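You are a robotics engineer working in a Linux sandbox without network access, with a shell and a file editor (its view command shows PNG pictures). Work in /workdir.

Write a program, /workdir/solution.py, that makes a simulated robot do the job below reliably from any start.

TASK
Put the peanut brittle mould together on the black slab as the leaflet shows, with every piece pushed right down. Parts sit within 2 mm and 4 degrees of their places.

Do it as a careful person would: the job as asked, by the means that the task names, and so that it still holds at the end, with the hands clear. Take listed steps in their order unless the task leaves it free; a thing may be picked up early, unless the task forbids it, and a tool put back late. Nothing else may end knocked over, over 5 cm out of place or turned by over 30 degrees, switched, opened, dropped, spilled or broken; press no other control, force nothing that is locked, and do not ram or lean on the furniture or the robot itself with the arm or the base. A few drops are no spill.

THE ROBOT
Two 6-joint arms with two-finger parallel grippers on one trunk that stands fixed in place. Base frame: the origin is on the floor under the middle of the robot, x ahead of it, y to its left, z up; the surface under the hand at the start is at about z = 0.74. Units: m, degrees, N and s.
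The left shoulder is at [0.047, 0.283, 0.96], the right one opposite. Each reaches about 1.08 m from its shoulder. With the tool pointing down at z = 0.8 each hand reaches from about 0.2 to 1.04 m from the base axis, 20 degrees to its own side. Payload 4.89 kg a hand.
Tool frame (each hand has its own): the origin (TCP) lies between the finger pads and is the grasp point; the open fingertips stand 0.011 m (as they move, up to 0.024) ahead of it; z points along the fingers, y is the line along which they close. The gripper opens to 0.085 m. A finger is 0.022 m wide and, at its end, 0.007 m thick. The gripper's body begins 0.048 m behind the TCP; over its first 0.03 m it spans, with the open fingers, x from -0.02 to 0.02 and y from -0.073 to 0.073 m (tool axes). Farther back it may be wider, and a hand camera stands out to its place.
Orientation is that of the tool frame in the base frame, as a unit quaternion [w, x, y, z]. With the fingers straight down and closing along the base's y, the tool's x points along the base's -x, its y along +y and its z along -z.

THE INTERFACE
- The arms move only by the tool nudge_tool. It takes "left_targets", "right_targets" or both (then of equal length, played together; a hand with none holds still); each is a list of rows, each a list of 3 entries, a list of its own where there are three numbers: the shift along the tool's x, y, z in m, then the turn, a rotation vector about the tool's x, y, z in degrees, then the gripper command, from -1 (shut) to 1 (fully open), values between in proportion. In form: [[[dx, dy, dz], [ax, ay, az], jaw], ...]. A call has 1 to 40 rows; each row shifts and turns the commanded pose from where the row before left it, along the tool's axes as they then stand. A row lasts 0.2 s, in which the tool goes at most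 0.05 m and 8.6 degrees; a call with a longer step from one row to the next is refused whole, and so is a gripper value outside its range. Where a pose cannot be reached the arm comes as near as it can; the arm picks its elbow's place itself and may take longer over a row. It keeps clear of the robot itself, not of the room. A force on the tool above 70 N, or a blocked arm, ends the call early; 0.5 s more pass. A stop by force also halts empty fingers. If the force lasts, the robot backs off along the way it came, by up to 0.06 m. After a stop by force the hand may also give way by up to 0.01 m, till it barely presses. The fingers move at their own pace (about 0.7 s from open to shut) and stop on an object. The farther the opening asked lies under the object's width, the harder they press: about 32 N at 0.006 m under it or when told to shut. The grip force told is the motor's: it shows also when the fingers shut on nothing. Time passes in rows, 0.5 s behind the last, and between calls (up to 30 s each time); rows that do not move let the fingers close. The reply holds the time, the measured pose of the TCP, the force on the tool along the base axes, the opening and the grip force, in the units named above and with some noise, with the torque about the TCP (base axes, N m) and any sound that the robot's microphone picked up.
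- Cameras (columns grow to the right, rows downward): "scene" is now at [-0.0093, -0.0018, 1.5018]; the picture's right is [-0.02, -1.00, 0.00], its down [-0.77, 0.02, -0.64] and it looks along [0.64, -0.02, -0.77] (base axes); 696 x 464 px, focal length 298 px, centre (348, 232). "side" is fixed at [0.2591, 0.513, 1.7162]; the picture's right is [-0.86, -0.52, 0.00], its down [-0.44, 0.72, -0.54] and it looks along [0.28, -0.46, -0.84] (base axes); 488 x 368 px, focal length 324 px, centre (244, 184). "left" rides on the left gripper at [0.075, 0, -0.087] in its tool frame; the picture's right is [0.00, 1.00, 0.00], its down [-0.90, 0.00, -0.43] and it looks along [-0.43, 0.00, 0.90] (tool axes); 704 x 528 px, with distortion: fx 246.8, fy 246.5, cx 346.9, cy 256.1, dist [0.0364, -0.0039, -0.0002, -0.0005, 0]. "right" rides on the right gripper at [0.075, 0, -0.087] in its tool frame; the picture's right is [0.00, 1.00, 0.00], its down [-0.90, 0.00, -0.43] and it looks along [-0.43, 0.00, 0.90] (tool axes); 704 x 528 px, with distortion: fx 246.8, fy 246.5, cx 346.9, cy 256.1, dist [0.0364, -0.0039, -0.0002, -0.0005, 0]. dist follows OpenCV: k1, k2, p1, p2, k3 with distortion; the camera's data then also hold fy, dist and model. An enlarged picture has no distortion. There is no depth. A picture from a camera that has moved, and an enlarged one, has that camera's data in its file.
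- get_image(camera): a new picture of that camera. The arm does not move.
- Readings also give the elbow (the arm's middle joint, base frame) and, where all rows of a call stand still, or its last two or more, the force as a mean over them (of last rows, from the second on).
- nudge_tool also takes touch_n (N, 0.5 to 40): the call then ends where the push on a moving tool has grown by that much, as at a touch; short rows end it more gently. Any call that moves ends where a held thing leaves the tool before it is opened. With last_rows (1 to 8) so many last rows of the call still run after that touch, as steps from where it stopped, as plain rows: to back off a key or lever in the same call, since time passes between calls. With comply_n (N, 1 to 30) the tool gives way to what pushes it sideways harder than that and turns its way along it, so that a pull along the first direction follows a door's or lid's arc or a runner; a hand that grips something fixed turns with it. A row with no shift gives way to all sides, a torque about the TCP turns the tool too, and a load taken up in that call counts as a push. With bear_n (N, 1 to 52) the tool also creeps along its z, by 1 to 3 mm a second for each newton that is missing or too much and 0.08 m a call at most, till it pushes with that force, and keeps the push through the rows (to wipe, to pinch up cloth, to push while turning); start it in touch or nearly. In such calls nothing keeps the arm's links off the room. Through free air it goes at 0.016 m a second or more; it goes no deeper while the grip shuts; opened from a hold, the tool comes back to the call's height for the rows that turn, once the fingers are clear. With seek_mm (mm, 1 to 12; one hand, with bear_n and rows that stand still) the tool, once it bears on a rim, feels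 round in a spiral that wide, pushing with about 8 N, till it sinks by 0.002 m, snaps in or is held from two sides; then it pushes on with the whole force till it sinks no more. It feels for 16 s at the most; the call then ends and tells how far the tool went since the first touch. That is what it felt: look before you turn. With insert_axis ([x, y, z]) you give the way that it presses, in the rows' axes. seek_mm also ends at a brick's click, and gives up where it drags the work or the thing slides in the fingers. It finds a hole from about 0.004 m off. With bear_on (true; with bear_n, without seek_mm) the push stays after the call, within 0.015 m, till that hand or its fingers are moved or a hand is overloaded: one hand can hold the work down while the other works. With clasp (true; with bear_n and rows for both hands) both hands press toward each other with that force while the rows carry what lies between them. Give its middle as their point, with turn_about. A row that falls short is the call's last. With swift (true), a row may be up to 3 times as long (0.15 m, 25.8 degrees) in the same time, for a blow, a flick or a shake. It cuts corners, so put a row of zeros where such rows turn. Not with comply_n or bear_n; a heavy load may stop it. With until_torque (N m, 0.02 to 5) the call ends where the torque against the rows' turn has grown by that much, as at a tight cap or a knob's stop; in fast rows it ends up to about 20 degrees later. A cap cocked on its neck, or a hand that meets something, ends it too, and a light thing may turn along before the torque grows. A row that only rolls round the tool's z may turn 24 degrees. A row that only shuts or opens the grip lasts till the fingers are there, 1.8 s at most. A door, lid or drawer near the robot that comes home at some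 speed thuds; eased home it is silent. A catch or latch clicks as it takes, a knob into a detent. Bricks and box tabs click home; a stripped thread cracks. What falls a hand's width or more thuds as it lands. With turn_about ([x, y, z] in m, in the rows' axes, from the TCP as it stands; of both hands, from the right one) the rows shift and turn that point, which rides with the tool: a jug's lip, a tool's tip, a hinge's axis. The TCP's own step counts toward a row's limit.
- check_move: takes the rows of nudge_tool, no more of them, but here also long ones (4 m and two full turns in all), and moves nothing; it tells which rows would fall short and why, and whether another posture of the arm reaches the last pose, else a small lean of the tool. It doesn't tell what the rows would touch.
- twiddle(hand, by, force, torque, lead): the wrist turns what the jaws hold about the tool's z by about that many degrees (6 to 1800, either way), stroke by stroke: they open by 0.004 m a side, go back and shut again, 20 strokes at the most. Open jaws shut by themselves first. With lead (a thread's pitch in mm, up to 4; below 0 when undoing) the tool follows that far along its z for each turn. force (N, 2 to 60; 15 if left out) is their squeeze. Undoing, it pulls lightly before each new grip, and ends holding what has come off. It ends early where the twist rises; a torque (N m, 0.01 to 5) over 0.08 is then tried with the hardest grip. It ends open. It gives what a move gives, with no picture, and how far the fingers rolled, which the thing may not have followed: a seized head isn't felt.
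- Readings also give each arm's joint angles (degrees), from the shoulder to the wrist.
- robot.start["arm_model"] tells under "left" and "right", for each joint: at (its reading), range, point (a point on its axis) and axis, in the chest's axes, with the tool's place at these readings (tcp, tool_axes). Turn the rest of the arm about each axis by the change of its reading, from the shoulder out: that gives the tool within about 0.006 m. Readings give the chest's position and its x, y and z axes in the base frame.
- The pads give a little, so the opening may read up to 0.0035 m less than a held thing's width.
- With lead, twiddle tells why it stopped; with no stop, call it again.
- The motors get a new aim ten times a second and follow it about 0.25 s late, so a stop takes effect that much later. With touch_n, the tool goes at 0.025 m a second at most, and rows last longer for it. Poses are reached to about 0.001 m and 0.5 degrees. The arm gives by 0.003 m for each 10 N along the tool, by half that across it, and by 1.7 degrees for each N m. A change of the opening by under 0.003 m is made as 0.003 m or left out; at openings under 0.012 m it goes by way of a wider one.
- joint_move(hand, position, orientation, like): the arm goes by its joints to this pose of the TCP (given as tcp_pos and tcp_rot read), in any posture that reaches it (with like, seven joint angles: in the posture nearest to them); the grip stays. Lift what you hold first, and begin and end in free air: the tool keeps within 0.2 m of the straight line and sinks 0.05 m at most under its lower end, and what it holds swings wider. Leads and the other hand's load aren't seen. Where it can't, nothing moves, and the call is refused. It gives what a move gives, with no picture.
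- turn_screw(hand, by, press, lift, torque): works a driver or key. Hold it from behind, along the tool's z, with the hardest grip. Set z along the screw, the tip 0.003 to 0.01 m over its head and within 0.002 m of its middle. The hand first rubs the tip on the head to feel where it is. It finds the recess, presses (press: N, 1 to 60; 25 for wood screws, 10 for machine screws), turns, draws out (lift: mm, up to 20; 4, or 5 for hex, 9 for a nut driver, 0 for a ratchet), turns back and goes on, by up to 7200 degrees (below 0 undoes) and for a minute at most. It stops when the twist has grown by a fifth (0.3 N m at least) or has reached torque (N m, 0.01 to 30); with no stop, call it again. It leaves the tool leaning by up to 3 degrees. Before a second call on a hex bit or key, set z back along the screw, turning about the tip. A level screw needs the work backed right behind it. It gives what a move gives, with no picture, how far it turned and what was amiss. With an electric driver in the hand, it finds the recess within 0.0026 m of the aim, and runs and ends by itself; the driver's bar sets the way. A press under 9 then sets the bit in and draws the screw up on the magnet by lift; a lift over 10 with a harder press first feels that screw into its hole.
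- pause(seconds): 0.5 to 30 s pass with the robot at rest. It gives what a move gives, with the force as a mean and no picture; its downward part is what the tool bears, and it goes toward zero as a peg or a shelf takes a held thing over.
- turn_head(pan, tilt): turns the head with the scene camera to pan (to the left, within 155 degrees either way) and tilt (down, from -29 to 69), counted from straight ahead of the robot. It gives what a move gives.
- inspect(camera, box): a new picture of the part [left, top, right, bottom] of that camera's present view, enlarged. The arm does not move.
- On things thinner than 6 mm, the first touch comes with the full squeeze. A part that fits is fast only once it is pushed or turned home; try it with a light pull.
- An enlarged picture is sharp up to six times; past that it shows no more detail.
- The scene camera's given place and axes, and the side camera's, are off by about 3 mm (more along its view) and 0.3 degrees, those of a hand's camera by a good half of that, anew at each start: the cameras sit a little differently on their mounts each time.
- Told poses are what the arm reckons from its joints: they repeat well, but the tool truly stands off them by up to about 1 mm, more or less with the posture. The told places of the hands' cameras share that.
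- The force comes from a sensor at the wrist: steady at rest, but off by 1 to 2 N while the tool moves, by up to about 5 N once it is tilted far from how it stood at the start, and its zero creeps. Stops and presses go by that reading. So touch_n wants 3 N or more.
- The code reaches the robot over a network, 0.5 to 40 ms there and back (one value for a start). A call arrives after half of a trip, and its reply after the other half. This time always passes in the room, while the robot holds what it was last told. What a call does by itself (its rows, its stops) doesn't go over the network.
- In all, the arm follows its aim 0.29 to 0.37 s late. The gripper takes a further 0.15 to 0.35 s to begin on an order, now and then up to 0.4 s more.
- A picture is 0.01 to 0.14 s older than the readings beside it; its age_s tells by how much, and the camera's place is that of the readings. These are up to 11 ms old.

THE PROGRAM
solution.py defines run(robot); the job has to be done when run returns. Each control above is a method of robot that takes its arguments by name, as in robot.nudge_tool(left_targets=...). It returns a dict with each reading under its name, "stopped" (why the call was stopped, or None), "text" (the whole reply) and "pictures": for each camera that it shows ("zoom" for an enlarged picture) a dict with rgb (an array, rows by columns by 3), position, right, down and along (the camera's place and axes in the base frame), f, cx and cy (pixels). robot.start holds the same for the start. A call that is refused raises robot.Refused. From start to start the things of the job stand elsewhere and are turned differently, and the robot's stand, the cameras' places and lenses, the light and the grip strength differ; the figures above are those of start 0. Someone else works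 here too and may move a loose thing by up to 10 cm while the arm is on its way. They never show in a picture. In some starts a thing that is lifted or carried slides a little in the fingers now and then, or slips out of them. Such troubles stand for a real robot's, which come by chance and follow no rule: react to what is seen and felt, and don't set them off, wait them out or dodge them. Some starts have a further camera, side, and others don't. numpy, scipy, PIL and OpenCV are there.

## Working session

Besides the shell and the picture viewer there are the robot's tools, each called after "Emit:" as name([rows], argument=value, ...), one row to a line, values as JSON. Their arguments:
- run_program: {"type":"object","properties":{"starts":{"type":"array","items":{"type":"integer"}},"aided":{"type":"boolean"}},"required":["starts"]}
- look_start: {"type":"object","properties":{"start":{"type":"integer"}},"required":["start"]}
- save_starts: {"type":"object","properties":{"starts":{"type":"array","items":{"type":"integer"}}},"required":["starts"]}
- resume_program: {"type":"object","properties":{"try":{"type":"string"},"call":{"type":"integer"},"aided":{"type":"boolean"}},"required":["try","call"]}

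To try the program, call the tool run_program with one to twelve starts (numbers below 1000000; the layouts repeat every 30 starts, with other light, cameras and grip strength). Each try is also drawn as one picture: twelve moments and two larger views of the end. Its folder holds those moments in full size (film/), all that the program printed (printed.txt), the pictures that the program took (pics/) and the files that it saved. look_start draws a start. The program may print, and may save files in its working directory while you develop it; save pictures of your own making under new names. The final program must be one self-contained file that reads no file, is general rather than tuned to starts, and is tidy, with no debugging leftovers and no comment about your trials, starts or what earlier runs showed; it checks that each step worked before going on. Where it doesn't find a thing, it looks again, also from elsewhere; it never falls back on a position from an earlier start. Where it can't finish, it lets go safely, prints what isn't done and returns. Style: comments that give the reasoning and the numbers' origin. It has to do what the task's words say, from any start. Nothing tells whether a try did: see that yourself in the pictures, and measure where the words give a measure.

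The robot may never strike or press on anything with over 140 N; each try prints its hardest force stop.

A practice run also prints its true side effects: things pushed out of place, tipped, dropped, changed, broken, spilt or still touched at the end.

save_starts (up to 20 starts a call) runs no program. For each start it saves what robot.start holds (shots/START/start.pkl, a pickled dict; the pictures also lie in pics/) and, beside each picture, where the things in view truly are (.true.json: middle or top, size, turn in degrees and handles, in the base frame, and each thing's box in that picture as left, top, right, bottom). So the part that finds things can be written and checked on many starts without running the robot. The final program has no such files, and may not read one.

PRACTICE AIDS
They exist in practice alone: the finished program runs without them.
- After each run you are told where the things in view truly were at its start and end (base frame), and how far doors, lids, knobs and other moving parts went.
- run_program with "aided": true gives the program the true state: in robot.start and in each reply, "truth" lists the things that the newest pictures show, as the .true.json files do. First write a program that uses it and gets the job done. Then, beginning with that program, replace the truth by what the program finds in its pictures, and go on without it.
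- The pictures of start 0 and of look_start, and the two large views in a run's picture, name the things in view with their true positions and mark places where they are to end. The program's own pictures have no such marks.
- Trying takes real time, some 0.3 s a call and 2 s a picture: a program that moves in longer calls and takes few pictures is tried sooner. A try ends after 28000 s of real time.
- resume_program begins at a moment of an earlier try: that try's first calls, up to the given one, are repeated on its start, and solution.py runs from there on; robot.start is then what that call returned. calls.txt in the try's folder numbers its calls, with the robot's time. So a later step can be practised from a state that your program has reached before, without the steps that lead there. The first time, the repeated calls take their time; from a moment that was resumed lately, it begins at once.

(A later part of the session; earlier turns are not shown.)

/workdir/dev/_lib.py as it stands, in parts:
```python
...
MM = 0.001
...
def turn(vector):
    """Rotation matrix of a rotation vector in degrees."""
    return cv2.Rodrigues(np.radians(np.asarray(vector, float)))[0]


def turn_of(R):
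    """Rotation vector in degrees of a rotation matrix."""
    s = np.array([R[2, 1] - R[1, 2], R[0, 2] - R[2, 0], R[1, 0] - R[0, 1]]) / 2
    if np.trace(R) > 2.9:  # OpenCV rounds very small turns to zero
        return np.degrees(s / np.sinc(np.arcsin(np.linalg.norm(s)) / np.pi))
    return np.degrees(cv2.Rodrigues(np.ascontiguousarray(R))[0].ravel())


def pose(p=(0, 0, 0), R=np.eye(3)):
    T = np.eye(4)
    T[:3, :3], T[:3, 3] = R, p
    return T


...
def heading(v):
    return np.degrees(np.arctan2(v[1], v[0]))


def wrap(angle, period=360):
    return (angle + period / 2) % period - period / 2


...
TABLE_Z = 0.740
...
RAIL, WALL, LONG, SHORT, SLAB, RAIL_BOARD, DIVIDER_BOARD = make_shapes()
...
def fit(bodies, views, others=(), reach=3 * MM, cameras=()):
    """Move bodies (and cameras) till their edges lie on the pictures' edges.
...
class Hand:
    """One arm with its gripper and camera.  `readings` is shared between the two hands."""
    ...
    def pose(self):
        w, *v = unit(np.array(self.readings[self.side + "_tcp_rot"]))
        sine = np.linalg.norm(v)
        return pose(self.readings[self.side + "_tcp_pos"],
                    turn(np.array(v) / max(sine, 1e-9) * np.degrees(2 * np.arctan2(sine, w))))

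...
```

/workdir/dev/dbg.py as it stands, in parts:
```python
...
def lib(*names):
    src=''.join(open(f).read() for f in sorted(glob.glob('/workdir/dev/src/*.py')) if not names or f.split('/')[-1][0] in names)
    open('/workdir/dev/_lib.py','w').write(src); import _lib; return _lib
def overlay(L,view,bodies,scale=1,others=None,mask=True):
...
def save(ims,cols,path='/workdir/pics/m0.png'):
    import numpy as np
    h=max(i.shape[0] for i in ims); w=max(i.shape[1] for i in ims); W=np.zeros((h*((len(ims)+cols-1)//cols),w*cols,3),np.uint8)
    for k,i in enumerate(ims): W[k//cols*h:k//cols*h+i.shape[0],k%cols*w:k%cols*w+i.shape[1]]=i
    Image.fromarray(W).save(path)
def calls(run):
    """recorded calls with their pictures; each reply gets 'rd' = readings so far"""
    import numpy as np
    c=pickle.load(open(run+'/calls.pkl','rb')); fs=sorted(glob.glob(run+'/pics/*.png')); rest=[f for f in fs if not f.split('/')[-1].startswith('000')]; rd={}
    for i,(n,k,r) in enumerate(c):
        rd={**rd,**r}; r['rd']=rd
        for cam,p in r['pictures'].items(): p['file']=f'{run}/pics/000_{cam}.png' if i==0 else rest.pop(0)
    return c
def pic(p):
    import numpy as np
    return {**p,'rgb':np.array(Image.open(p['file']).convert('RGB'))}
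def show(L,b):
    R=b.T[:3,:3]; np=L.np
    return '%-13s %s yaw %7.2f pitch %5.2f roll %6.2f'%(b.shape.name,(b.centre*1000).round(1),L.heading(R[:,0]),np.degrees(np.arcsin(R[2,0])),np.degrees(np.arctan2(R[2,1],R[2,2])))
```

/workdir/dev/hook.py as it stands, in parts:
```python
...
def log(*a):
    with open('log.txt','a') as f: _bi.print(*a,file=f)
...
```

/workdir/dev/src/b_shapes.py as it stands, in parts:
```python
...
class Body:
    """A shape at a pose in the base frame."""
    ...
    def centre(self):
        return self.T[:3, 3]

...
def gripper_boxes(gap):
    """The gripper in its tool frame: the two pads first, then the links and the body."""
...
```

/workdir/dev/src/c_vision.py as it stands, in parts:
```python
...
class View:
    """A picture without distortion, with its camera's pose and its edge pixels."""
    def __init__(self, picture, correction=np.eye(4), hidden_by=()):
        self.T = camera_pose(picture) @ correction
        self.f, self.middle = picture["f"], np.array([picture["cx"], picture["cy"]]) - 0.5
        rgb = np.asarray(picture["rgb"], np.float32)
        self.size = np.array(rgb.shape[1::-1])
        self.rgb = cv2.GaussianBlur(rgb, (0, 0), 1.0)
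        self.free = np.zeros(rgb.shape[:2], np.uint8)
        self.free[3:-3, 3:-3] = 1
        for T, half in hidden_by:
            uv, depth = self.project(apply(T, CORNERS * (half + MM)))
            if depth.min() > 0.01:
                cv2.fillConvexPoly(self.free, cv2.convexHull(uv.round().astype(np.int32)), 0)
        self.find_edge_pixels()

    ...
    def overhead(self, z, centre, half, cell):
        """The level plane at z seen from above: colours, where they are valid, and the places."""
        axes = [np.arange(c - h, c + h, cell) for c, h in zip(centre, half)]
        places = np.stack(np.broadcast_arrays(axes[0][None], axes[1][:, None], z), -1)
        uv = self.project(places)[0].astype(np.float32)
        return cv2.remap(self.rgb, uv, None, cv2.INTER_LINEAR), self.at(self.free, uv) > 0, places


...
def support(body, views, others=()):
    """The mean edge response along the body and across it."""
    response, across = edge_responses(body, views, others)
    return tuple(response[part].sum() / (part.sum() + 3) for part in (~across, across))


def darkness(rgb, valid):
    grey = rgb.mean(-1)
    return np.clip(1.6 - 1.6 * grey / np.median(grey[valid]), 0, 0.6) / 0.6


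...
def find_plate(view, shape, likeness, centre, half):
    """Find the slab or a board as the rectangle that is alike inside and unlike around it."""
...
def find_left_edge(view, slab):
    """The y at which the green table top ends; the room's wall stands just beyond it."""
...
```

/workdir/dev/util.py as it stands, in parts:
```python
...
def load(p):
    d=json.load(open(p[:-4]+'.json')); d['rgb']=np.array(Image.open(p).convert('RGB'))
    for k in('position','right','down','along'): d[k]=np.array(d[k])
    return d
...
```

```bash
cd /workdir && cat dev/hook.py dev/dbg.py dev/t1.py dev/util.py dev/mont.py; cat solution.py | head -120
```

```text
# ---- development hook: records every reply, logs to a file
import pickle as _pk, time as _tm, builtins as _bi, traceback as _tb
_run=run
_L=[]
def log(*a):
    with open('log.txt','a') as f: _bi.print(*a,file=f)
class _Rec:
    def __init__(s,r): s._r=r; s.start=r.start; s.Refused=r.Refused; s.calls=[('start',{},s._strip(r.start))]; s.t=0
    def _strip(s,d):
        d=dict(d); d['pictures']={k:{a:b for a,b in v.items() if a!='rgb'} for k,v in d.get('pictures',{}).items()}; return d
    def __getattr__(s,n):
        def f(**k):
            r=getattr(s._r,n)(**k); s.calls.append((n,k,s._strip(r))); s.t=r.get('time_s',s.t)
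            global NCALL; NCALL=len(s.calls)-1
            if r.get('stopped'): log('      [call',NCALL,'t',s.t,r['stopped'][:90],']')
            return r
        return f
NCALL=0
def run(robot):
    rec=_Rec(robot); t=_tm.time(); c=_tm.process_time()
    try: _run(rec)
    except Exception: log(_tb.format_exc()); raise
    finally:
        _pk.dump(rec.calls,open('calls.pkl','wb')); log('real',round(_tm.time()-t),'cpu',round(_tm.process_time()-c))
import pickle,glob,json,time,sys
from PIL import Image
sys.path.insert(0,'/workdir/dev')
from util import load
def lib(*names):
    src=''.join(open(f).read() for f in sorted(glob.glob('/workdir/dev/src/*.py')) if not names or f.split('/')[-1][0] in names)
    open('/workdir/dev/_lib.py','w').write(src); import _lib; return _lib
def overlay(L,view,bodies,scale=1,others=None,mask=True):
    np,cv2=L.np,L.cv2
    im=view.rgb.clip(0,255).astype(np.uint8)
    im=cv2.resize(im,None,fx=scale,fy=scale,interpolation=cv2.INTER_CUBIC)
    if mask:
        cs,_=cv2.findContours(cv2.resize(view.free,None,fx=scale,fy=scale,interpolation=0),cv2.RETR_LIST,cv2.CHAIN_APPROX_SIMPLE); cv2.drawContours(im,cs,-1,(0,128,255),1)
    for b in bodies:
        p,d=L.visible_edges(b,view,bodies if others is None else others)
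        uv,n,sc=view.locate(L.apply(b.T,p),d@b.T[:3,:3].T); r=view.response(uv,n,np.hypot(.35e-3*sc,.7))
        for q,k in zip((uv+.5)*scale-.5,r):
            x,y=int(round(q[0])),int(round(q[1])); im[max(y-(scale>1),0):y+1,max(x-(scale>1),0):x+1]=(0,255,0) if k>.35 else (255,0,255)
    return im
def save(ims,cols,path='/workdir/pics/m0.png'):
    import numpy as np
    h=max(i.shape[0] for i in ims); w=max(i.shape[1] for i in ims); W=np.zeros((h*((len(ims)+cols-1)//cols),w*cols,3),np.uint8)
    for k,i in enumerate(ims): W[k//cols*h:k//cols*h+i.shape[0],k%cols*w:k%cols*w+i.shape[1]]=i
    Image.fromarray(W).save(path)
def calls(run):
    """recorded calls with their pictures; each reply gets 'rd' = readings so far"""
    import numpy as np
    c=pickle.load(open(run+'/calls.pkl','rb')); fs=sorted(glob.glob(run+'/pics/*.png')); rest=[f for f in fs if not f.split('/')[-1].startswith('000')]; rd={}
    for i,(n,k,r) in enumerate(c):
        rd={**rd,**r}; r['rd']=rd
        for cam,p in r['pictures'].items(): p['file']=f'{run}/pics/000_{cam}.png' if i==0 else rest.pop(0)
    return c
def pic(p):
    import numpy as np
    return {**p,'rgb':np.array(Image.open(p['file']).convert('RGB'))}
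def show(L,b):
    R=b.T[:3,:3]; np=L.np
    return '%-13s %s yaw %7.2f pitch %5.2f roll %6.2f'%(b.shape.name,(b.centre*1000).round(1),L.heading(R[:,0]),np.degrees(np.arcsin(R[2,0])),np.degrees(np.arctan2(R[2,1],R[2,2])))
from dbg import *; L=lib(); from _lib import *
for s in range(20):
    st=pickle.load(open(f'/workdir/shots/{s}/start.pkl','rb')); t=time.time()
    v=View(st['pictures']['scene']); tr={x['name']:x for x in json.load(open(f'/workdir/shots/{s}/pics/000_scene.true.json'))['things']}
    out=[]
    slab=find_plate(v,SLAB,darkness,(0.65,0),(0.35,0.5))
    for b,n in ((slab,'stone slab'),(find_plate(v,RAIL_BOARD,yellowness,(0.65,0),(0.35,0.8)),'rail board'),(find_plate(v,DIVIDER_BOARD,yellowness,(0.65,slab.centre[1]-.4),(0.35,0.4)),'divider board')):
        out.append(None if b is None else (((b.centre-tr[n]['centre'])[:2]*1000).round().tolist(),round(wrap(heading(b.T[:3,0])-tr[n]['yaw'],180))))
    print(s,out,np.round(find_left_edge(v,slab),3),round(time.time()-t,1))
c=calls('/workdir/runs/005_start0'); ims=[]
for n,k,r in c:
    if n=='get_image' and k['camera']=='left':
        p=pic(r['pictures']['left']); K=np.array([[p['f'],0,p['cx']-.5],[0,p['fy'],p['cy']-.5],[0,0,1]]); p['rgb']=cv2.undistort((255*(p['rgb']/255)**.6).astype(np.uint8),K,np.array(p['dist']))
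        h=Hand(None,'left',dict(c[0][2])); h.readings.update(r['rd'])
        v=View(p,hidden_by=[(h.pose@T,hf) for T,hf in gripper_boxes(h.gap)]); ims.append(overlay(L,v,[])[230:])
save([ims[0],ims[1],ims[2],ims[4]],2)
import json,numpy as np,cv2
from PIL import Image
def load(p):
    d=json.load(open(p[:-4]+'.json')); d['rgb']=np.array(Image.open(p).convert('RGB'))
    for k in('position','right','down','along'): d[k]=np.array(d[k])
    return d
def proj(d,X):
    q=np.asarray(X)-d['position']; z=q@d['along']; x=q@d['right']/z; y=q@d['down']/z
    if 'dist' in d:
        k1,k2,p1,p2,k3=d['dist']; r=x*x+y*y; s=1+k1*r+k2*r*r
        x,y=x*s+2*p1*x*y+p2*(r+2*x*x),y*s+p1*(r+2*y*y)+2*p2*x*y
    return np.stack([d['cx']+d['f']*x,d['cy']+d.get('fy',d['f'])*y],-1)
def rect(d,o,a,b,ra,rb,ppm,grid=10):
    A=np.arange(ra[0],ra[1],1/ppm); B=np.arange(rb[1],rb[0],-1/ppm)
    X=np.array(o)+A[None,:,None]*np.array(a)/1000+B[:,None,None]*np.array(b)/1000
    uv=(proj(d,X)-0.5).astype(np.float32)
    im=cv2.remap(d['rgb'],uv[...,0],uv[...,1],cv2.INTER_CUBIC)
    if grid:
      for t in range(int(np.ceil(ra[0])),int(ra[1])):
        x=int(round((t-ra[0])*ppm))
        if t%grid==0: cv2.line(im,(x,0),(x,14),(0,255,255),1); cv2.putText(im,str(t),(x+2,24),0,0.35,(0,0,255),1)
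        elif ppm>=5: cv2.line(im,(x,0),(x,5),(0,255,255),1)
    return im
def edges(prof,x,thr):
    g=np.linalg.norm(np.gradient(cv2.GaussianBlur(prof.astype(np.float32)[None],(0,0),2)[0],axis=0),axis=1)
    return [(round(float(x[i]),2),int(g[i]*10)) for i in range(1,len(g)-1) if g[i]>thr and g[i]>=g[i-1] and g[i]>g[i+1]]
import sys
from PIL import Image
out=sys.argv[1]; cols=int(sys.argv[2]); sc=float(sys.argv[3]); fs=sys.argv[4:]
ims=[Image.open(f).convert('RGB') for f in fs]
ims=[i.resize((int(i.width*sc),int(i.height*sc)),Image.LANCZOS) for i in ims]
w=max(i.width for i in ims); h=max(i.height for i in ims)
W=Image.new('RGB',(w*cols,h*((len(ims)+cols-1)//cols)))
for k,i in enumerate(ims): W.paste(i,((k%cols)*w,(k//cols)*h))
W.save(out)
"""Put the peanut brittle mould together on the slab, in the leaflet's order.

Every piece is found by fitting its edge model to hand camera pictures, picked up, stood upright
by a handover where it lies on its side, lined up over its seat while both hand cameras watch,
pushed down, and measured again.  Lengths are in metres, angles in degrees, poses 4x4 matrices.
"""
import itertools

import cv2
import numpy as np

MM = 0.001
X, Y, Z = np.eye(3)


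class Trouble(Exception):
    """A step did not work out; the caller looks again and tries anew."""


# ------------------------------------------------------------------------------------- geometry

def unit(v):
    return v / np.linalg.norm(v, axis=-1, keepdims=True)


def turn(vector):
    """Rotation matrix of a rotation vector in degrees."""
    return cv2.Rodrigues(np.radians(np.asarray(vector, float)))[0]


def turn_of(R):
    """Rotation vector in degrees of a rotation matrix."""
    s = np.array([R[2, 1] - R[1, 2], R[0, 2] - R[2, 0], R[1, 0] - R[0, 1]]) / 2
    if np.trace(R) > 2.9:  # OpenCV rounds very small turns to zero
        return np.degrees(s / np.sinc(np.arcsin(np.linalg.norm(s)) / np.pi))
    return np.degrees(cv2.Rodrigues(np.ascontiguousarray(R))[0].ravel())


def pose(p=(0, 0, 0), R=np.eye(3)):
    T = np.eye(4)
    T[:3, :3], T[:3, 3] = R, p
    return T


def inverse(T):
    return pose(-T[:3, :3].T @ T[:3, 3], T[:3, :3].T)


def apply(T, points):
    return np.asarray(points) @ T[:3, :3].T + T[:3, 3]


def shifted(T, by):
    """The pose T moved along the base axes."""
    return pose(by) @ T


def gap_between(A, B):
    """Distance and angle between two poses."""
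    return np.linalg.norm(A[:3, 3] - B[:3, 3]), np.linalg.norm(turn_of(A[:3, :3].T @ B[:3, :3]))


def swing(a, b):
    """The smallest rotation that takes the unit vector a to b."""
    axis = np.cross(a, b)
    sine = np.linalg.norm(axis)
    return turn(axis / max(sine, 1e-12) * np.degrees(np.arctan2(sine, a @ b)))


def heading(v):
    return np.degrees(np.arctan2(v[1], v[0]))


def wrap(angle, period=360):
    return (angle + period / 2) % period - period / 2


DOWN = np.diag([-1.0, 1.0, -1.0])  # fingers down, the hand's camera on the robot's side


def pointing(yaw=0.0, along=-Z):
    """Tool orientation: DOWN turned about the vertical, then swung to point along a direction."""
    return swing(-Z, unit(np.asarray(along, float))) @ turn(Z * yaw) @ DOWN


def yaw_of(R):
    """The yaw that `pointing` needs to give R."""
    return heading(swing(-Z, R[:, 2]).T @ -R[:, 0])


def camera_pose(p):
    R=np.column_stack([p['right'],p['down'],p['along']]); U,_,V=np.linalg.svd(R)
    return pose(p['position'],U@V)
# ----------------------------------------------------------------------------------------- arms

class Chain:
    """An arm's kinematics, to know beforehand which poses and which ways round it can manage."""

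    def __init__(self, model, chest):
        used = [i for i, axis in enumerate(model["axis"]) if np.any(axis)]
        self.used = used
        self.at = np.array(model["at"])[used]
        self.low, self.high = np.array(model["range"])[used].T
        self.points = apply(chest, np.array(model["point"])[used])
        self.axes = unit(np.array(model["axis"])[used]) @ chest[:3, :3].T
        self.tool = chest @ pose(model["tcp"], turn(turn_of(np.array(model["tool_axes"]).T)))

    def forward(self, q):
        """Tool pose, and a point on and the direction of each joint's axis."""
        T, points, axes = np.eye(4), [], []
        for point, axis, angle in zip(self.points, self.axes, q - self.at):
            points.append(apply(T, point))
            axes.append(T[:3, :3] @ axis)
            R = turn(axis * angle)
            T = T @ pose(point - R @ point, R)
        return T @ self.tool, np.array(points), np.array(axes)

    def solve(self, goal, q):
        """Joint angles for a pose close to that of q; None beyond reach or near a joint's stop."""
        for _ in range(12):
```

```bash
cd /workdir && python3 dev/mont.py pics/m0.png 2 1 start0/pics/000_scene.png start0/pics/000_side.png start0/pics/000_left.png start0/pics/000_right.png; ls runs/005_start0/pics runs/005_start4/pics; python3 -c "
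import json
d=json.load(open('shots/4/pics/000_scene.true.json'))
for t in d['things']: print(t)
print({k:v for k,v in d.items() if k!='things'})
"
```

```text
runs/005_start0/pics:
000_left.json
000_left.png
000_right.json
000_right.png
000_scene.json
000_scene.png
000_side.json
000_side.png
004_zoom.json
004_zoom.png
006_zoom.json
006_zoom.png
009_zoom.json
009_zoom.png
011_zoom.json
011_zoom.png
014_zoom.json
014_zoom.png
016_zoom.json
016_zoom.png
019_left.json
019_left.png
023_left.json
023_left.png
026_left.json
026_left.png
030_left.json
030_left.png
033_left.json
033_left.png
075_zoom.json
075_zoom.png
078_zoom.json
078_zoom.png
081_zoom.json
081_zoom.png
083_zoom.json
083_zoom.png
086_zoom.json
086_zoom.png
088_zoom.json
088_zoom.png
091_right.json
091_right.png
095_right.json
095_right.png
098_right.json
098_right.png
102_right.json
102_right.png
105_right.json
105_right.png

runs/005_start4/pics:
000_left.json
000_left.png
000_right.json
000_right.png
000_scene.json
000_scene.png
000_side.json
000_side.png
003_zoom.json
003_zoom.png
006_zoom.json
006_zoom.png
009_zoom.json
009_zoom.png
011_zoom.json
011_zoom.png
014_zoom.json
014_zoom.png
016_zoom.json
016_zoom.png
020_zoom.json
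020_zoom.png
023_zoom.json
023_zoom.png
026_zoom.json
026_zoom.png
028_zoom.json
028_zoom.png
031_zoom.json
031_zoom.png
033_zoom.json
033_zoom.png
{'name': 'stone slab', 'centre': [0.596, -0.035, 0.759], 'size': [0.3, 0.2, 0.038], 'yaw': -91.0, 'tilt': 0, 'foot_top_z': [0.74, 0.778], 'box': [302, 208, 389, 256]}
{'name': 'grooved rail', 'centre': [0.629, 0.438, 0.751], 'size': [0.276, 0.022, 0.028], 'yaw': 13.0, 'tilt': 90, 'foot_top_z': [0.74, 0.762], 'box': [211, 203, 222, 264]}
{'name': 'grooved rail', 'centre': [0.597, 0.306, 0.764], 'size': [0.276, 0.022, 0.028], 'yaw': -179.0, 'tilt': 0, 'foot_top_z': [0.75, 0.778], 'box': [240, 204, 258, 269]}
{'name': 'long divider', 'centre': [0.598, 0.258, 0.764], 'size': [0.242, 0.003, 0.028], 'yaw': 1.0, 'tilt': 0, 'foot_top_z': [0.75, 0.778], 'box': [258, 206, 268, 263]}
{'name': 'long divider', 'centre': [0.598, 0.214, 0.764], 'size': [0.242, 0.003, 0.028], 'yaw': 1.0, 'tilt': 0, 'foot_top_z': [0.75, 0.778], 'box': [272, 205, 279, 262]}
{'name': 'end wall', 'centre': [0.496, -0.425, 0.764], 'size': [0.137, 0.01, 0.028], 'yaw': 4.0, 'tilt': 0, 'foot_top_z': [0.75, 0.778], 'box': [448, 226, 469, 262]}
{'name': 'end wall', 'centre': [0.551, -0.551, 0.754], 'size': [0.137, 0.01, 0.028], 'yaw': -32.0, 'tilt': 0, 'foot_top_z': [0.74, 0.768], 'box': [479, 215, 491, 246]}
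{'name': 'short divider', 'centre': [0.575, -0.226, 0.764], 'size': [0.137, 0.003, 0.028], 'yaw': 1.0, 'tilt': 0, 'foot_top_z': [0.75, 0.778], 'box': [393, 213, 402, 246]}
{'name': 'short divider', 'centre': [0.575, -0.264, 0.764], 'size': [0.137, 0.003, 0.028], 'yaw': 1.0, 'tilt': 0, 'foot_top_z': [0.75, 0.778], 'box': [403, 213, 413, 246]}
{'name': 'short divider', 'centre': [0.575, -0.303, 0.764], 'size': [0.137, 0.003, 0.028], 'yaw': 1.0, 'tilt': 0, 'foot_top_z': [0.75, 0.778], 'box': [412, 212, 424, 245]}
{'name': 'short divider', 'centre': [0.575, -0.342, 0.764], 'size': [0.137, 0.003, 0.028], 'yaw': 1.0, 'tilt': 0, 'foot_top_z': [0.75, 0.778], 'box': [423, 211, 435, 244]}
{'name': 'short divider', 'centre': [0.575, -0.381, 0.764], 'size': [0.137, 0.003, 0.028], 'yaw': 1.0, 'tilt': 0, 'foot_top_z': [0.75, 0.778], 'box': [432, 210, 446, 244]}
{'name': 'rail board', 'centre': [0.597, 0.288, 0.75], 'size': [0.2, 0.3, 0.021], 'yaw': -89.0, 'tilt': 0, 'foot_top_z': [0.74, 0.761], 'box': [220, 205, 286, 275]}
{'name': 'divider board', 'centre': [0.575, -0.345, 0.75], 'size': [0.28, 0.17, 0.021], 'yaw': -89.0, 'tilt': 0, 'foot_top_z': [0.74, 0.761], 'box': [387, 211, 474, 253]}
{'name': 'leaflet', 'centre': [0.871, -0.042, 0.873], 'size': [0.42, 0.193, 0.265], 'yaw': -90.0, 'tilt': 0, 'foot_top_z': [0.74, 1.005], 'box': [282, 116, 395, 201]}
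{'time_s': 0.0}
```

View /workdir/pics/m0.png

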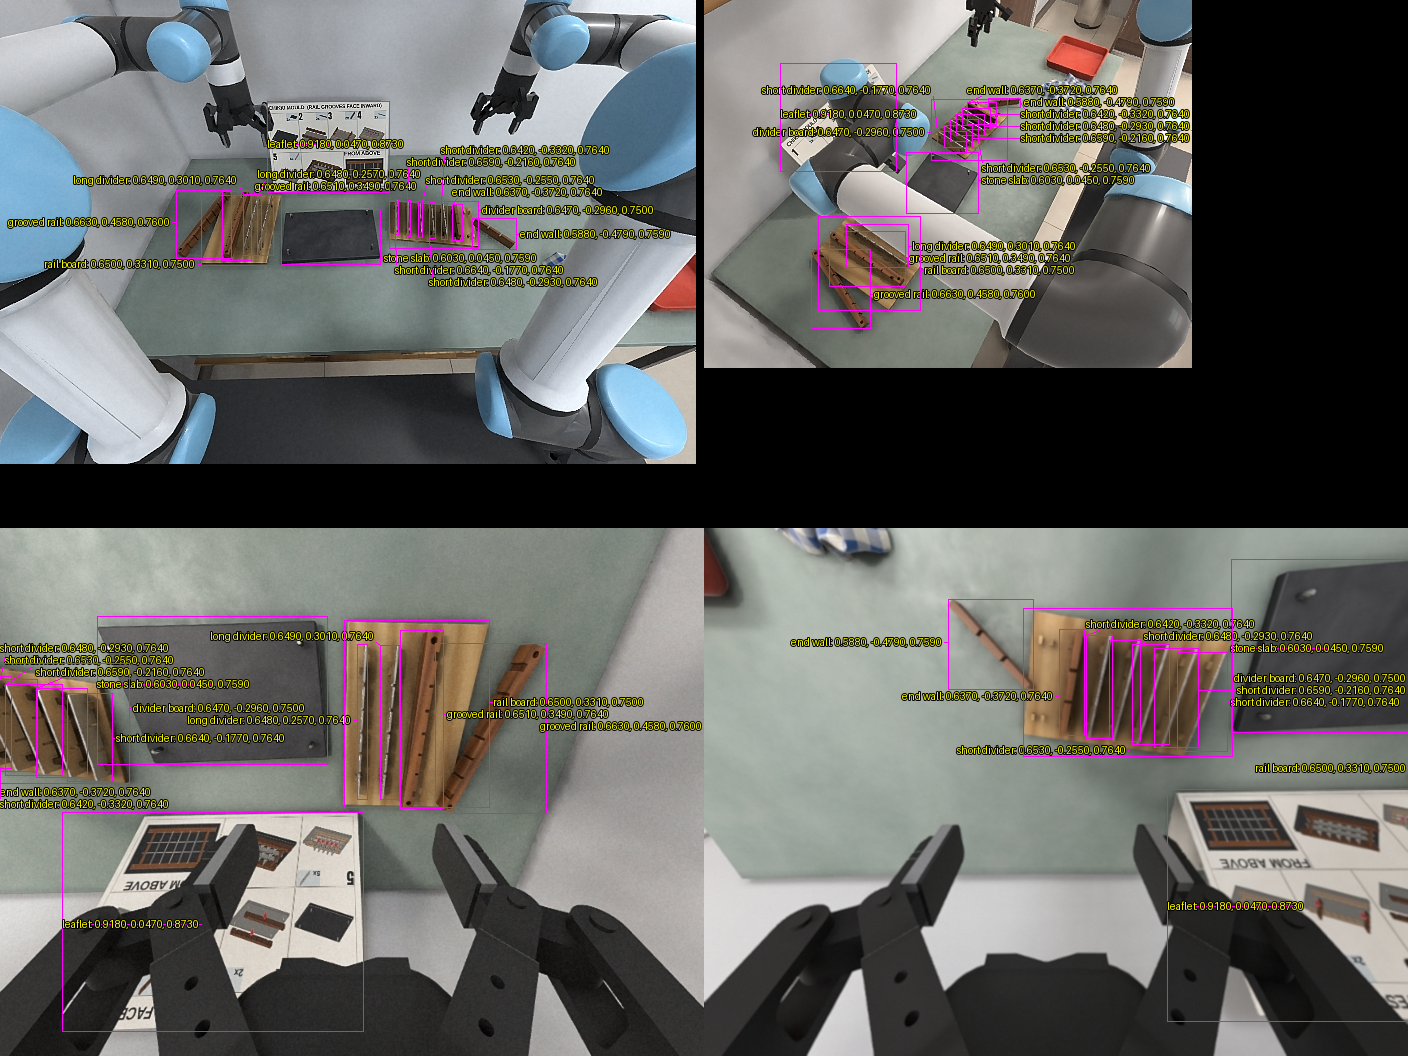

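```bash
cd /workdir/dev && cat > t2.py <<'EOF'
from dbg import *; L=lib(); from _lib import *
ims=[]
for s in range(20):
    st=pickle.load(open(f'/workdir/shots/{s}/start.pkl','rb'))
    v=View(st['pictures']['scene']); tr={x['name']:x for x in json.load(open(f'/workdir/shots/{s}/pics/000_scene.true.json'))['things']}
    slab=Body(SLAB,pose(tr['stone slab']['centre']))
    e=find_left_edge(v,slab)
    rgb,valid,pl=v.overhead(TABLE_Z,(slab.centre[0]+.05,slab.centre[1]+.62),(.35,.33),2e-3)
    im=rgb.clip(0,255).astype(np.uint8).copy()
    if e is not None:
        r=int((e-pl[0,0,1])/2e-3); im[r,::6]=(255,0,0)
    cv2.putText(im,f'{s} {e and round(e-slab.centre[1],3)}',(5,20),0,.6,(255,0,0),2)
    ims.append(cv2.resize(im,None,fx=.8,fy=.8))
save(ims,5)
EOF
python3 t2.py
```

```text
(no output)
```

View /workdir/pics/m0.png

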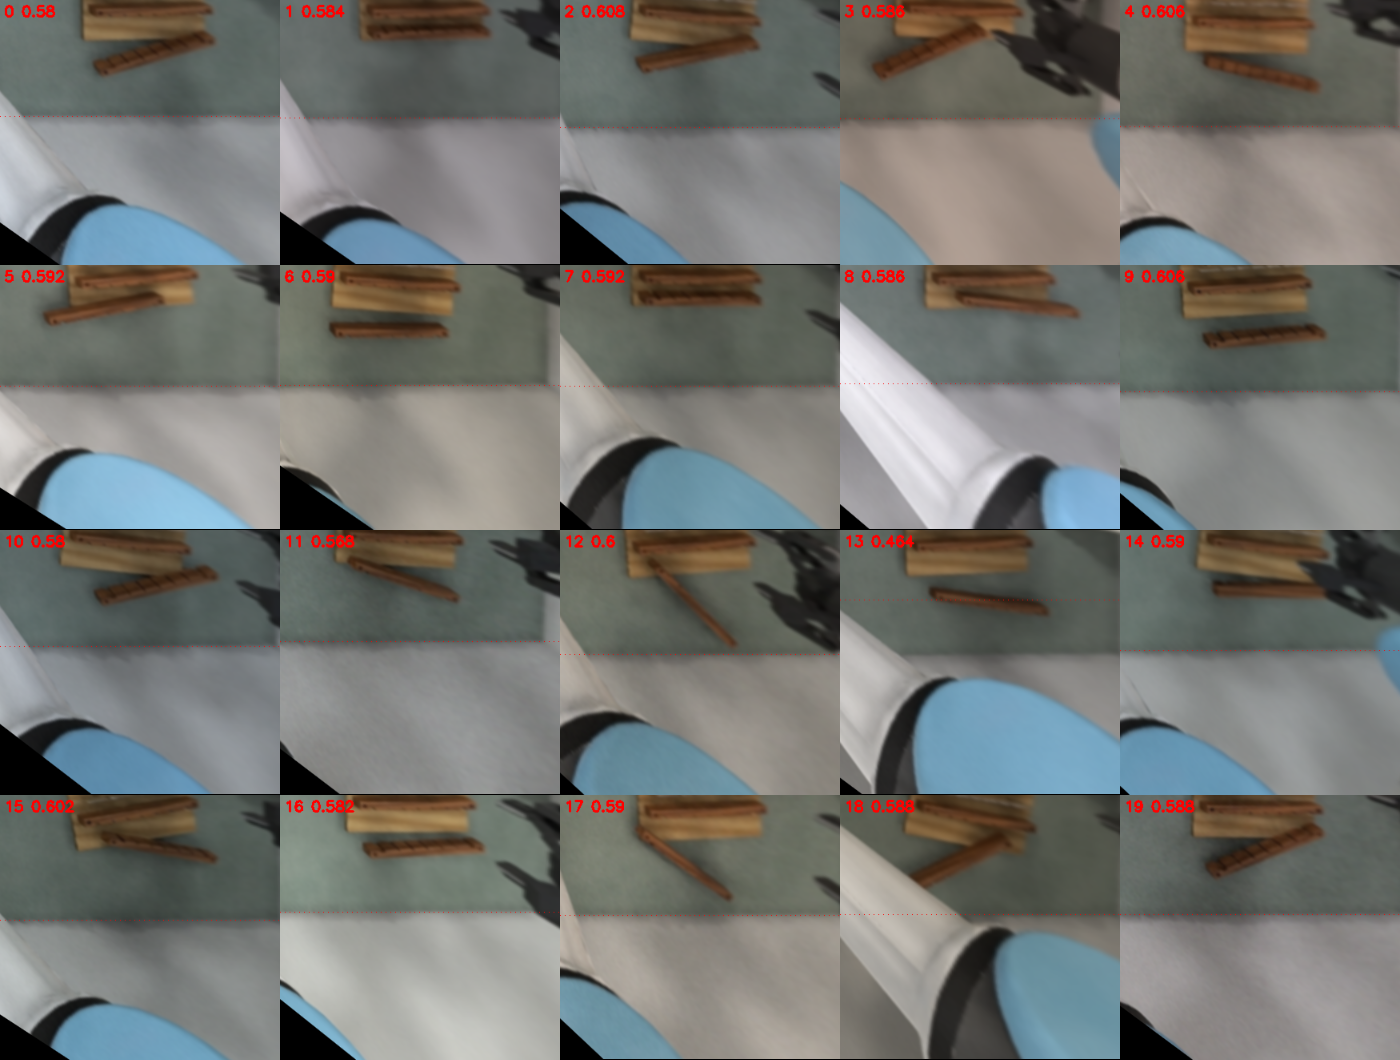

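```bash
cd /workdir/dev && cat > t1.py <<'EOF'
from dbg import *; L=lib(); from _lib import *
for s in range(20):
    st=pickle.load(open(f'/workdir/shots/{s}/start.pkl','rb')); t=time.time()
    hands=[Hand(None,k,dict(st)) for k in ('left','right')]
    v=View(st['pictures']['scene'],hidden_by=[(h.pose@T,hf+.008) for h in hands for T,hf in gripper_boxes(h.gap)]); tr={x['name']:x for x in json.load(open(f'/workdir/shots/{s}/pics/000_scene.true.json'))['things']}
    out=[]
    slab=find_plate(v,SLAB,darkness,(0.65,0),(0.35,0.5))
    for b,n in ((slab,'stone slab'),):
        out.append(None if b is None else (((b.centre-tr[n]['centre'])[:2]*1000).round().tolist(),round(wrap(heading(b.T[:3,0])-tr[n]['yaw'],180))))
    print(s,out,[h.pose[:3,3].round(2).tolist() for h in hands],round(time.time()-t,1))
c=calls('/workdir/runs/005_start0'); ims=[]
for n,k,r in c:
    if n=='get_image' and k['camera']=='left':
        p=pic(r['pictures']['left']); K=np.array([[p['f'],0,p['cx']-.5],[0,p['fy'],p['cy']-.5],[0,0,1]]); p['rgb']=cv2.undistort((255*(p['rgb']/255)**.6).astype(np.uint8),K,np.array(p['dist']))
        h=Hand(None,'left',dict(c[0][2])); h.readings.update(r['rd'])
        v=View(p,hidden_by=[(h.pose@T,hf) for T,hf in gripper_boxes(h.gap)]); ims.append(overlay(L,v,[])[230:])
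save([ims[0],ims[1],ims[2],ims[4]],2)
EOF
python3 t1.py
```

```text
0 [([-3.0, -5.0], -2)] [[0.63, 0.23, 1.08], [0.69, -0.4, 1.07]] 0.2
1 [([270.0, -67.0], 4)] [[0.56, 0.24, 0.98], [0.56, -0.3, 1.03]] 0.2
2 [([-9.0, 3.0], 1)] [[0.56, 0.31, 1.06], [0.67, -0.24, 1.01]] 0.2
3 [([-24.0, 2.0], 1)] [[0.55, 0.28, 1.02], [0.56, -0.21, 1.08]] 0.2
4 [([4.0, 3.0], 1)] [[0.54, 0.14, 1.0], [0.51, -0.43, 1.08]] 0.2
5 [([-7.0, 0.0], 5)] [[0.61, 0.15, 1.01], [0.51, -0.41, 1.07]] 0.2
6 [([-51.0, 322.0], 86)] [[0.53, 0.18, 1.03], [0.53, -0.19, 1.09]] 0.2
7 [([237.0, -53.0], -3)] [[0.62, 0.31, 1.02], [0.61, -0.27, 1.07]] 0.2
8 [([-5.0, 1.0], 0)] [[0.69, 0.37, 0.99], [0.61, -0.32, 1.02]] 0.2
9 [([2.0, 6.0], 0)] [[0.54, 0.16, 1.08], [0.54, -0.29, 1.06]] 0.2
10 [([-9.0, -1.0], -3)] [[0.58, 0.3, 1.01], [0.58, -0.21, 1.08]] 0.2
11 [([-21.0, -3.0], 0)] [[0.52, 0.2, 1.07], [0.69, -0.27, 1.02]] 0.2
12 [([-7.0, 0.0], -5)] [[0.57, 0.34, 0.99], [0.72, -0.28, 1.0]] 0.2
13 [([-11.0, 0.0], -1)] [[0.63, 0.12, 1.03], [0.57, -0.38, 1.01]] 0.2
14 [([-13.0, -2.0], 2)] [[0.56, 0.28, 0.98], [0.65, -0.35, 0.98]] 0.2
15 [([-17.0, 11.0], 2)] [[0.6, 0.16, 1.0], [0.58, -0.34, 0.99]] 0.2
16 [([230.0, -62.0], -2)] [[0.53, 0.32, 1.06], [0.67, -0.31, 1.03]] 0.2
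17 [([-11.0, 3.0], 3)] [[0.53, 0.33, 1.06], [0.67, -0.2, 1.0]] 0.2
18 [([255.0, -49.0], -7)] [[0.68, 0.29, 0.98], [0.54, -0.16, 1.08]] 0.2
19 [([-11.0, 3.0], 1)] [[0.54, 0.13, 1.08], [0.63, -0.4, 1.06]] 0.2
```

View /workdir/pics/m0.png

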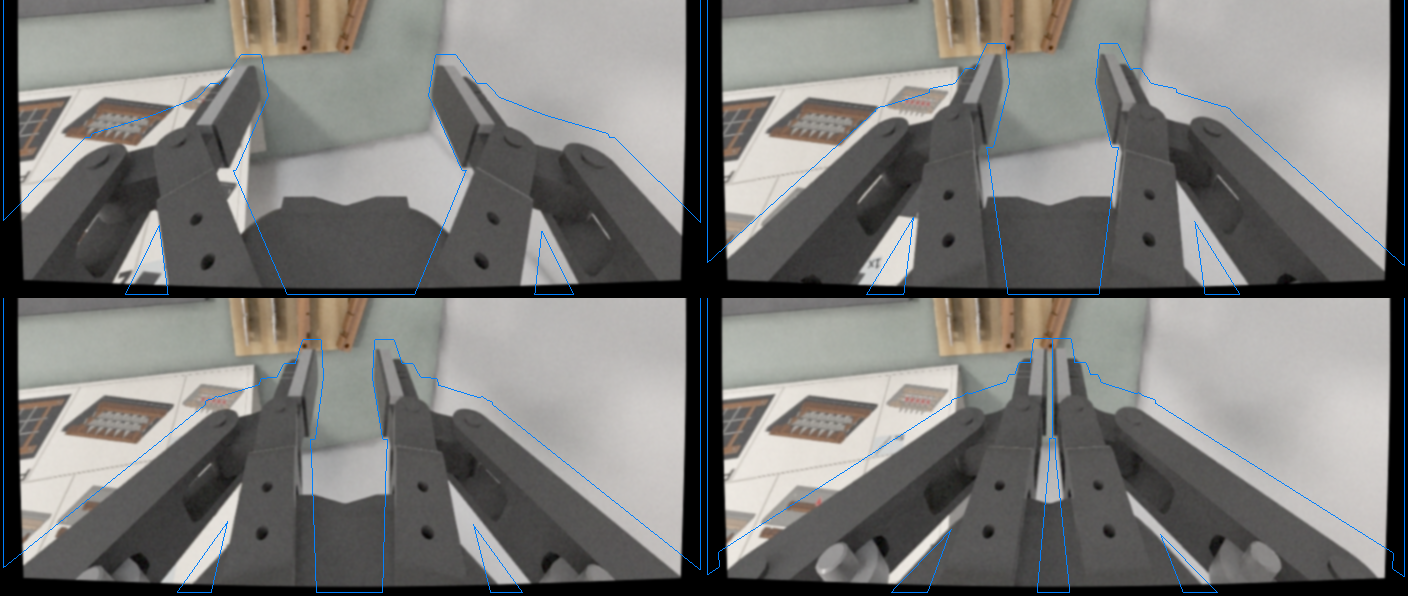

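```bash
cd /workdir && python3 - <<'EOF'
from PIL import Image
ims=[Image.open(f'shots/{s}/pics/000_scene.png').convert('RGB').crop((150,60,550,320)) for s in (1,6,7,16,18,3)]
W=Image.new('RGB',(1200,520))
for k,i in enumerate(ims): W.paste(i,(k%3*400,k//3*260))
W.save('pics/m1.png')
EOF
```

```text
(no output)
```

View /workdir/pics/m1.png

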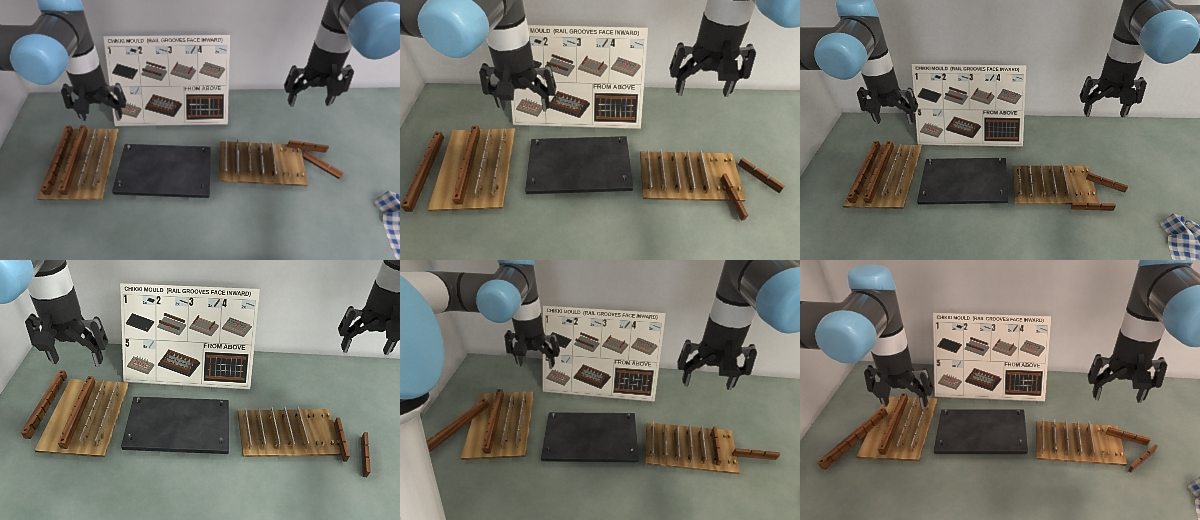

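```bash
cd /workdir/dev && python3 - <<'EOF'
import re
s=open('src/c_vision.py').read()
s=s.replace("""            if depth.min() > 0.01:
                cv2.fillConvexPoly(self.free, cv2.convexHull(uv.round().astype(np.int32)), 0)
""","""            if (depth > 0.01).sum() > 2:
                cv2.fillConvexPoly(self.free, cv2.convexHull(uv[depth > 0.01].round().astype(np.int32)), 0)
""")
s=s.replace('''def darkness(rgb, valid):
    grey = rgb.mean(-1)
    return np.clip(1.6 - 1.6 * grey / np.median(grey[valid]), 0, 0.6) / 0.6
''','''def blackness(rgb, valid):
    """Much darker than the table, which fills most of the picture, and not brown."""
    r, g, _ = np.moveaxis(np.log((rgb + 5) / np.median(rgb[valid] + 5, axis=0)), -1, 0)
    return np.clip((-g - 0.25) / 0.25, 0, 1) * np.clip((0.3 - (r - g)) / 0.1, 0, 1)
''')
open('src/c_vision.py','w').write(s)
EOF
sed -i 's/darkness/blackness/' t1.py && python3 t1.py | cut -c1-40
```

```text
0 [([-3.0, -1.0], -2)] [[0.63, 0.23, 1.0
1 [([-6.0, 1.0], 4)] [[0.56, 0.24, 0.98]
2 [([-5.0, 3.0], 1)] [[0.56, 0.31, 1.06]
3 [([-32.0, 2.0], 1)] [[0.55, 0.28, 1.02
4 [([0.0, -1.0], 1)] [[0.54, 0.14, 1.0],
5 [([-7.0, 0.0], 2)] [[0.61, 0.15, 1.01]
6 [([-15.0, -2.0], -4)] [[0.53, 0.18, 1.
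7 [([-11.0, -1.0], -3)] [[0.62, 0.31, 1.
8 [([-5.0, 1.0], 0)] [[0.69, 0.37, 0.99]
9 [([-2.0, 2.0], 0)] [[0.54, 0.16, 1.08]
10 [([-9.0, -1.0], -3)] [[0.58, 0.3, 1.0
11 [([-17.0, 1.0], 0)] [[0.52, 0.2, 1.07
12 [([-11.0, 4.0], 1)] [[0.57, 0.34, 0.9
13 [([-11.0, 0.0], -1)] [[0.63, 0.12, 1.
14 [([-13.0, -2.0], -1)] [[0.56, 0.28, 0
15 [([-17.0, 7.0], 2)] [[0.6, 0.16, 1.0]
16 [([-14.0, -6.0], -2)] [[0.53, 0.32, 1
17 [([-11.0, 3.0], 3)] [[0.53, 0.33, 1.0
18 [([-17.0, -5.0], -1)] [[0.68, 0.29, 0
19 [([-15.0, 3.0], 1)] [[0.54, 0.13, 1.0
```

```bash
cd /workdir/dev && cat > t3.py <<'EOF'
from dbg import *; L=lib(); from _lib import *
def load_run(run,s):
    c=calls(run); tr=json.load(open(f'/workdir/shots/{s}/pics/000_scene.true.json'))['things']
    out={'left':[],'right':[]}
    for n,k,r in c:
        if n=='inspect':
            h=Hand(None,k['camera'],dict(c[0][2])); h.readings.update(r['rd'])
            out[k['camera']].append((pic(r['pictures']['zoom']),[(h.pose@T,hf) for T,hf in gripper_boxes(h.gap)]))
    return out,tr
if __name__=='__main__':
  for s in (0,4):
    out,tr=load_run(f'/workdir/runs/005_start{s}',s)
    t0=tr[0]; slab=Body(SLAB,pose([t0['centre'][0]+.004,t0['centre'][1]-.003,.749],turn(Z*(t0['yaw']+1))))
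    t=time.time()
    V={k:[View(p,hidden_by=m) for p,m in out[k][:3]] for k in out}; print('views',time.time()-t); t=time.time()
    allv=V['left']+V['right']
    fit([(slab,(10,10,.01,.001,.001,2))],allv,reach=12*MM); print(show(L,slab),support(slab,allv),time.time()-t)
    cs=fit([(slab,(3,3,.3,.001,.001,1))],allv,reach=5*MM,cameras=[(V[k],(2,2,2.5,.2,.2,.2)) for k in V])
    print(show(L,slab),support(slab,allv),t0,time.time()-t)
    for C in cs: print((C[:3,3]*1000).round(2),turn_of(C[:3,:3]).round(3))
    pickle.dump(cs,open(f'/tmp/cal{s}.pkl','wb'))
    if s==0: save([overlay(L,v,[slab]) for v in allv[:2]+allv[4:]],2)
EOF
python3 t3.py
```

```text
views 0.20574593544006348
slab          [605.5  42.6 749. ] yaw  -87.61 pitch  0.00 roll  -0.00 (np.float64(0.5638208225999813), np.float64(0.46785923355422887)) 0.04422187805175781
slab          [604.2  43.7 749. ] yaw  -87.60 pitch  0.00 roll  -0.00 (np.float64(0.9178020972433085), np.float64(0.8399265057725163)) {'name': 'stone slab', 'centre': [0.603, 0.045, 0.759], 'size': [0.3, 0.2, 0.038], 'yaw': -88.0, 'tilt': 0, 'foot_top_z': [0.74, 0.778], 'box': [281, 209, 380, 264]} 0.08334016799926758
[ 0.39  0.12 -0.37] [ 0.176  0.056 -0.023]
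[ 0.57 -0.78 -1.85] [0.063 0.099 0.072]
views 0.18312883377075195
slab          [597.8 -34.2 749. ] yaw  -90.90 pitch  0.00 roll  -0.00 (np.float64(0.600760003046822), np.float64(0.48735296023105934)) 0.04637718200683594
slab          [597.5 -34.9 749. ] yaw  -90.88 pitch  0.00 roll  -0.00 (np.float64(0.8499515805139015), np.float64(0.7484659285783883)) {'name': 'stone slab', 'centre': [0.596, -0.035, 0.759], 'size': [0.3, 0.2, 0.038], 'yaw': -91.0, 'tilt': 0, 'foot_top_z': [0.74, 0.778], 'box': [302, 208, 389, 256]} 0.08459949493408203
[ 0.23  2.79 -1.19] [0.428 0.174 0.017]
[-1.22  0.18 -0.31] [-0.111  0.193  0.091]
```

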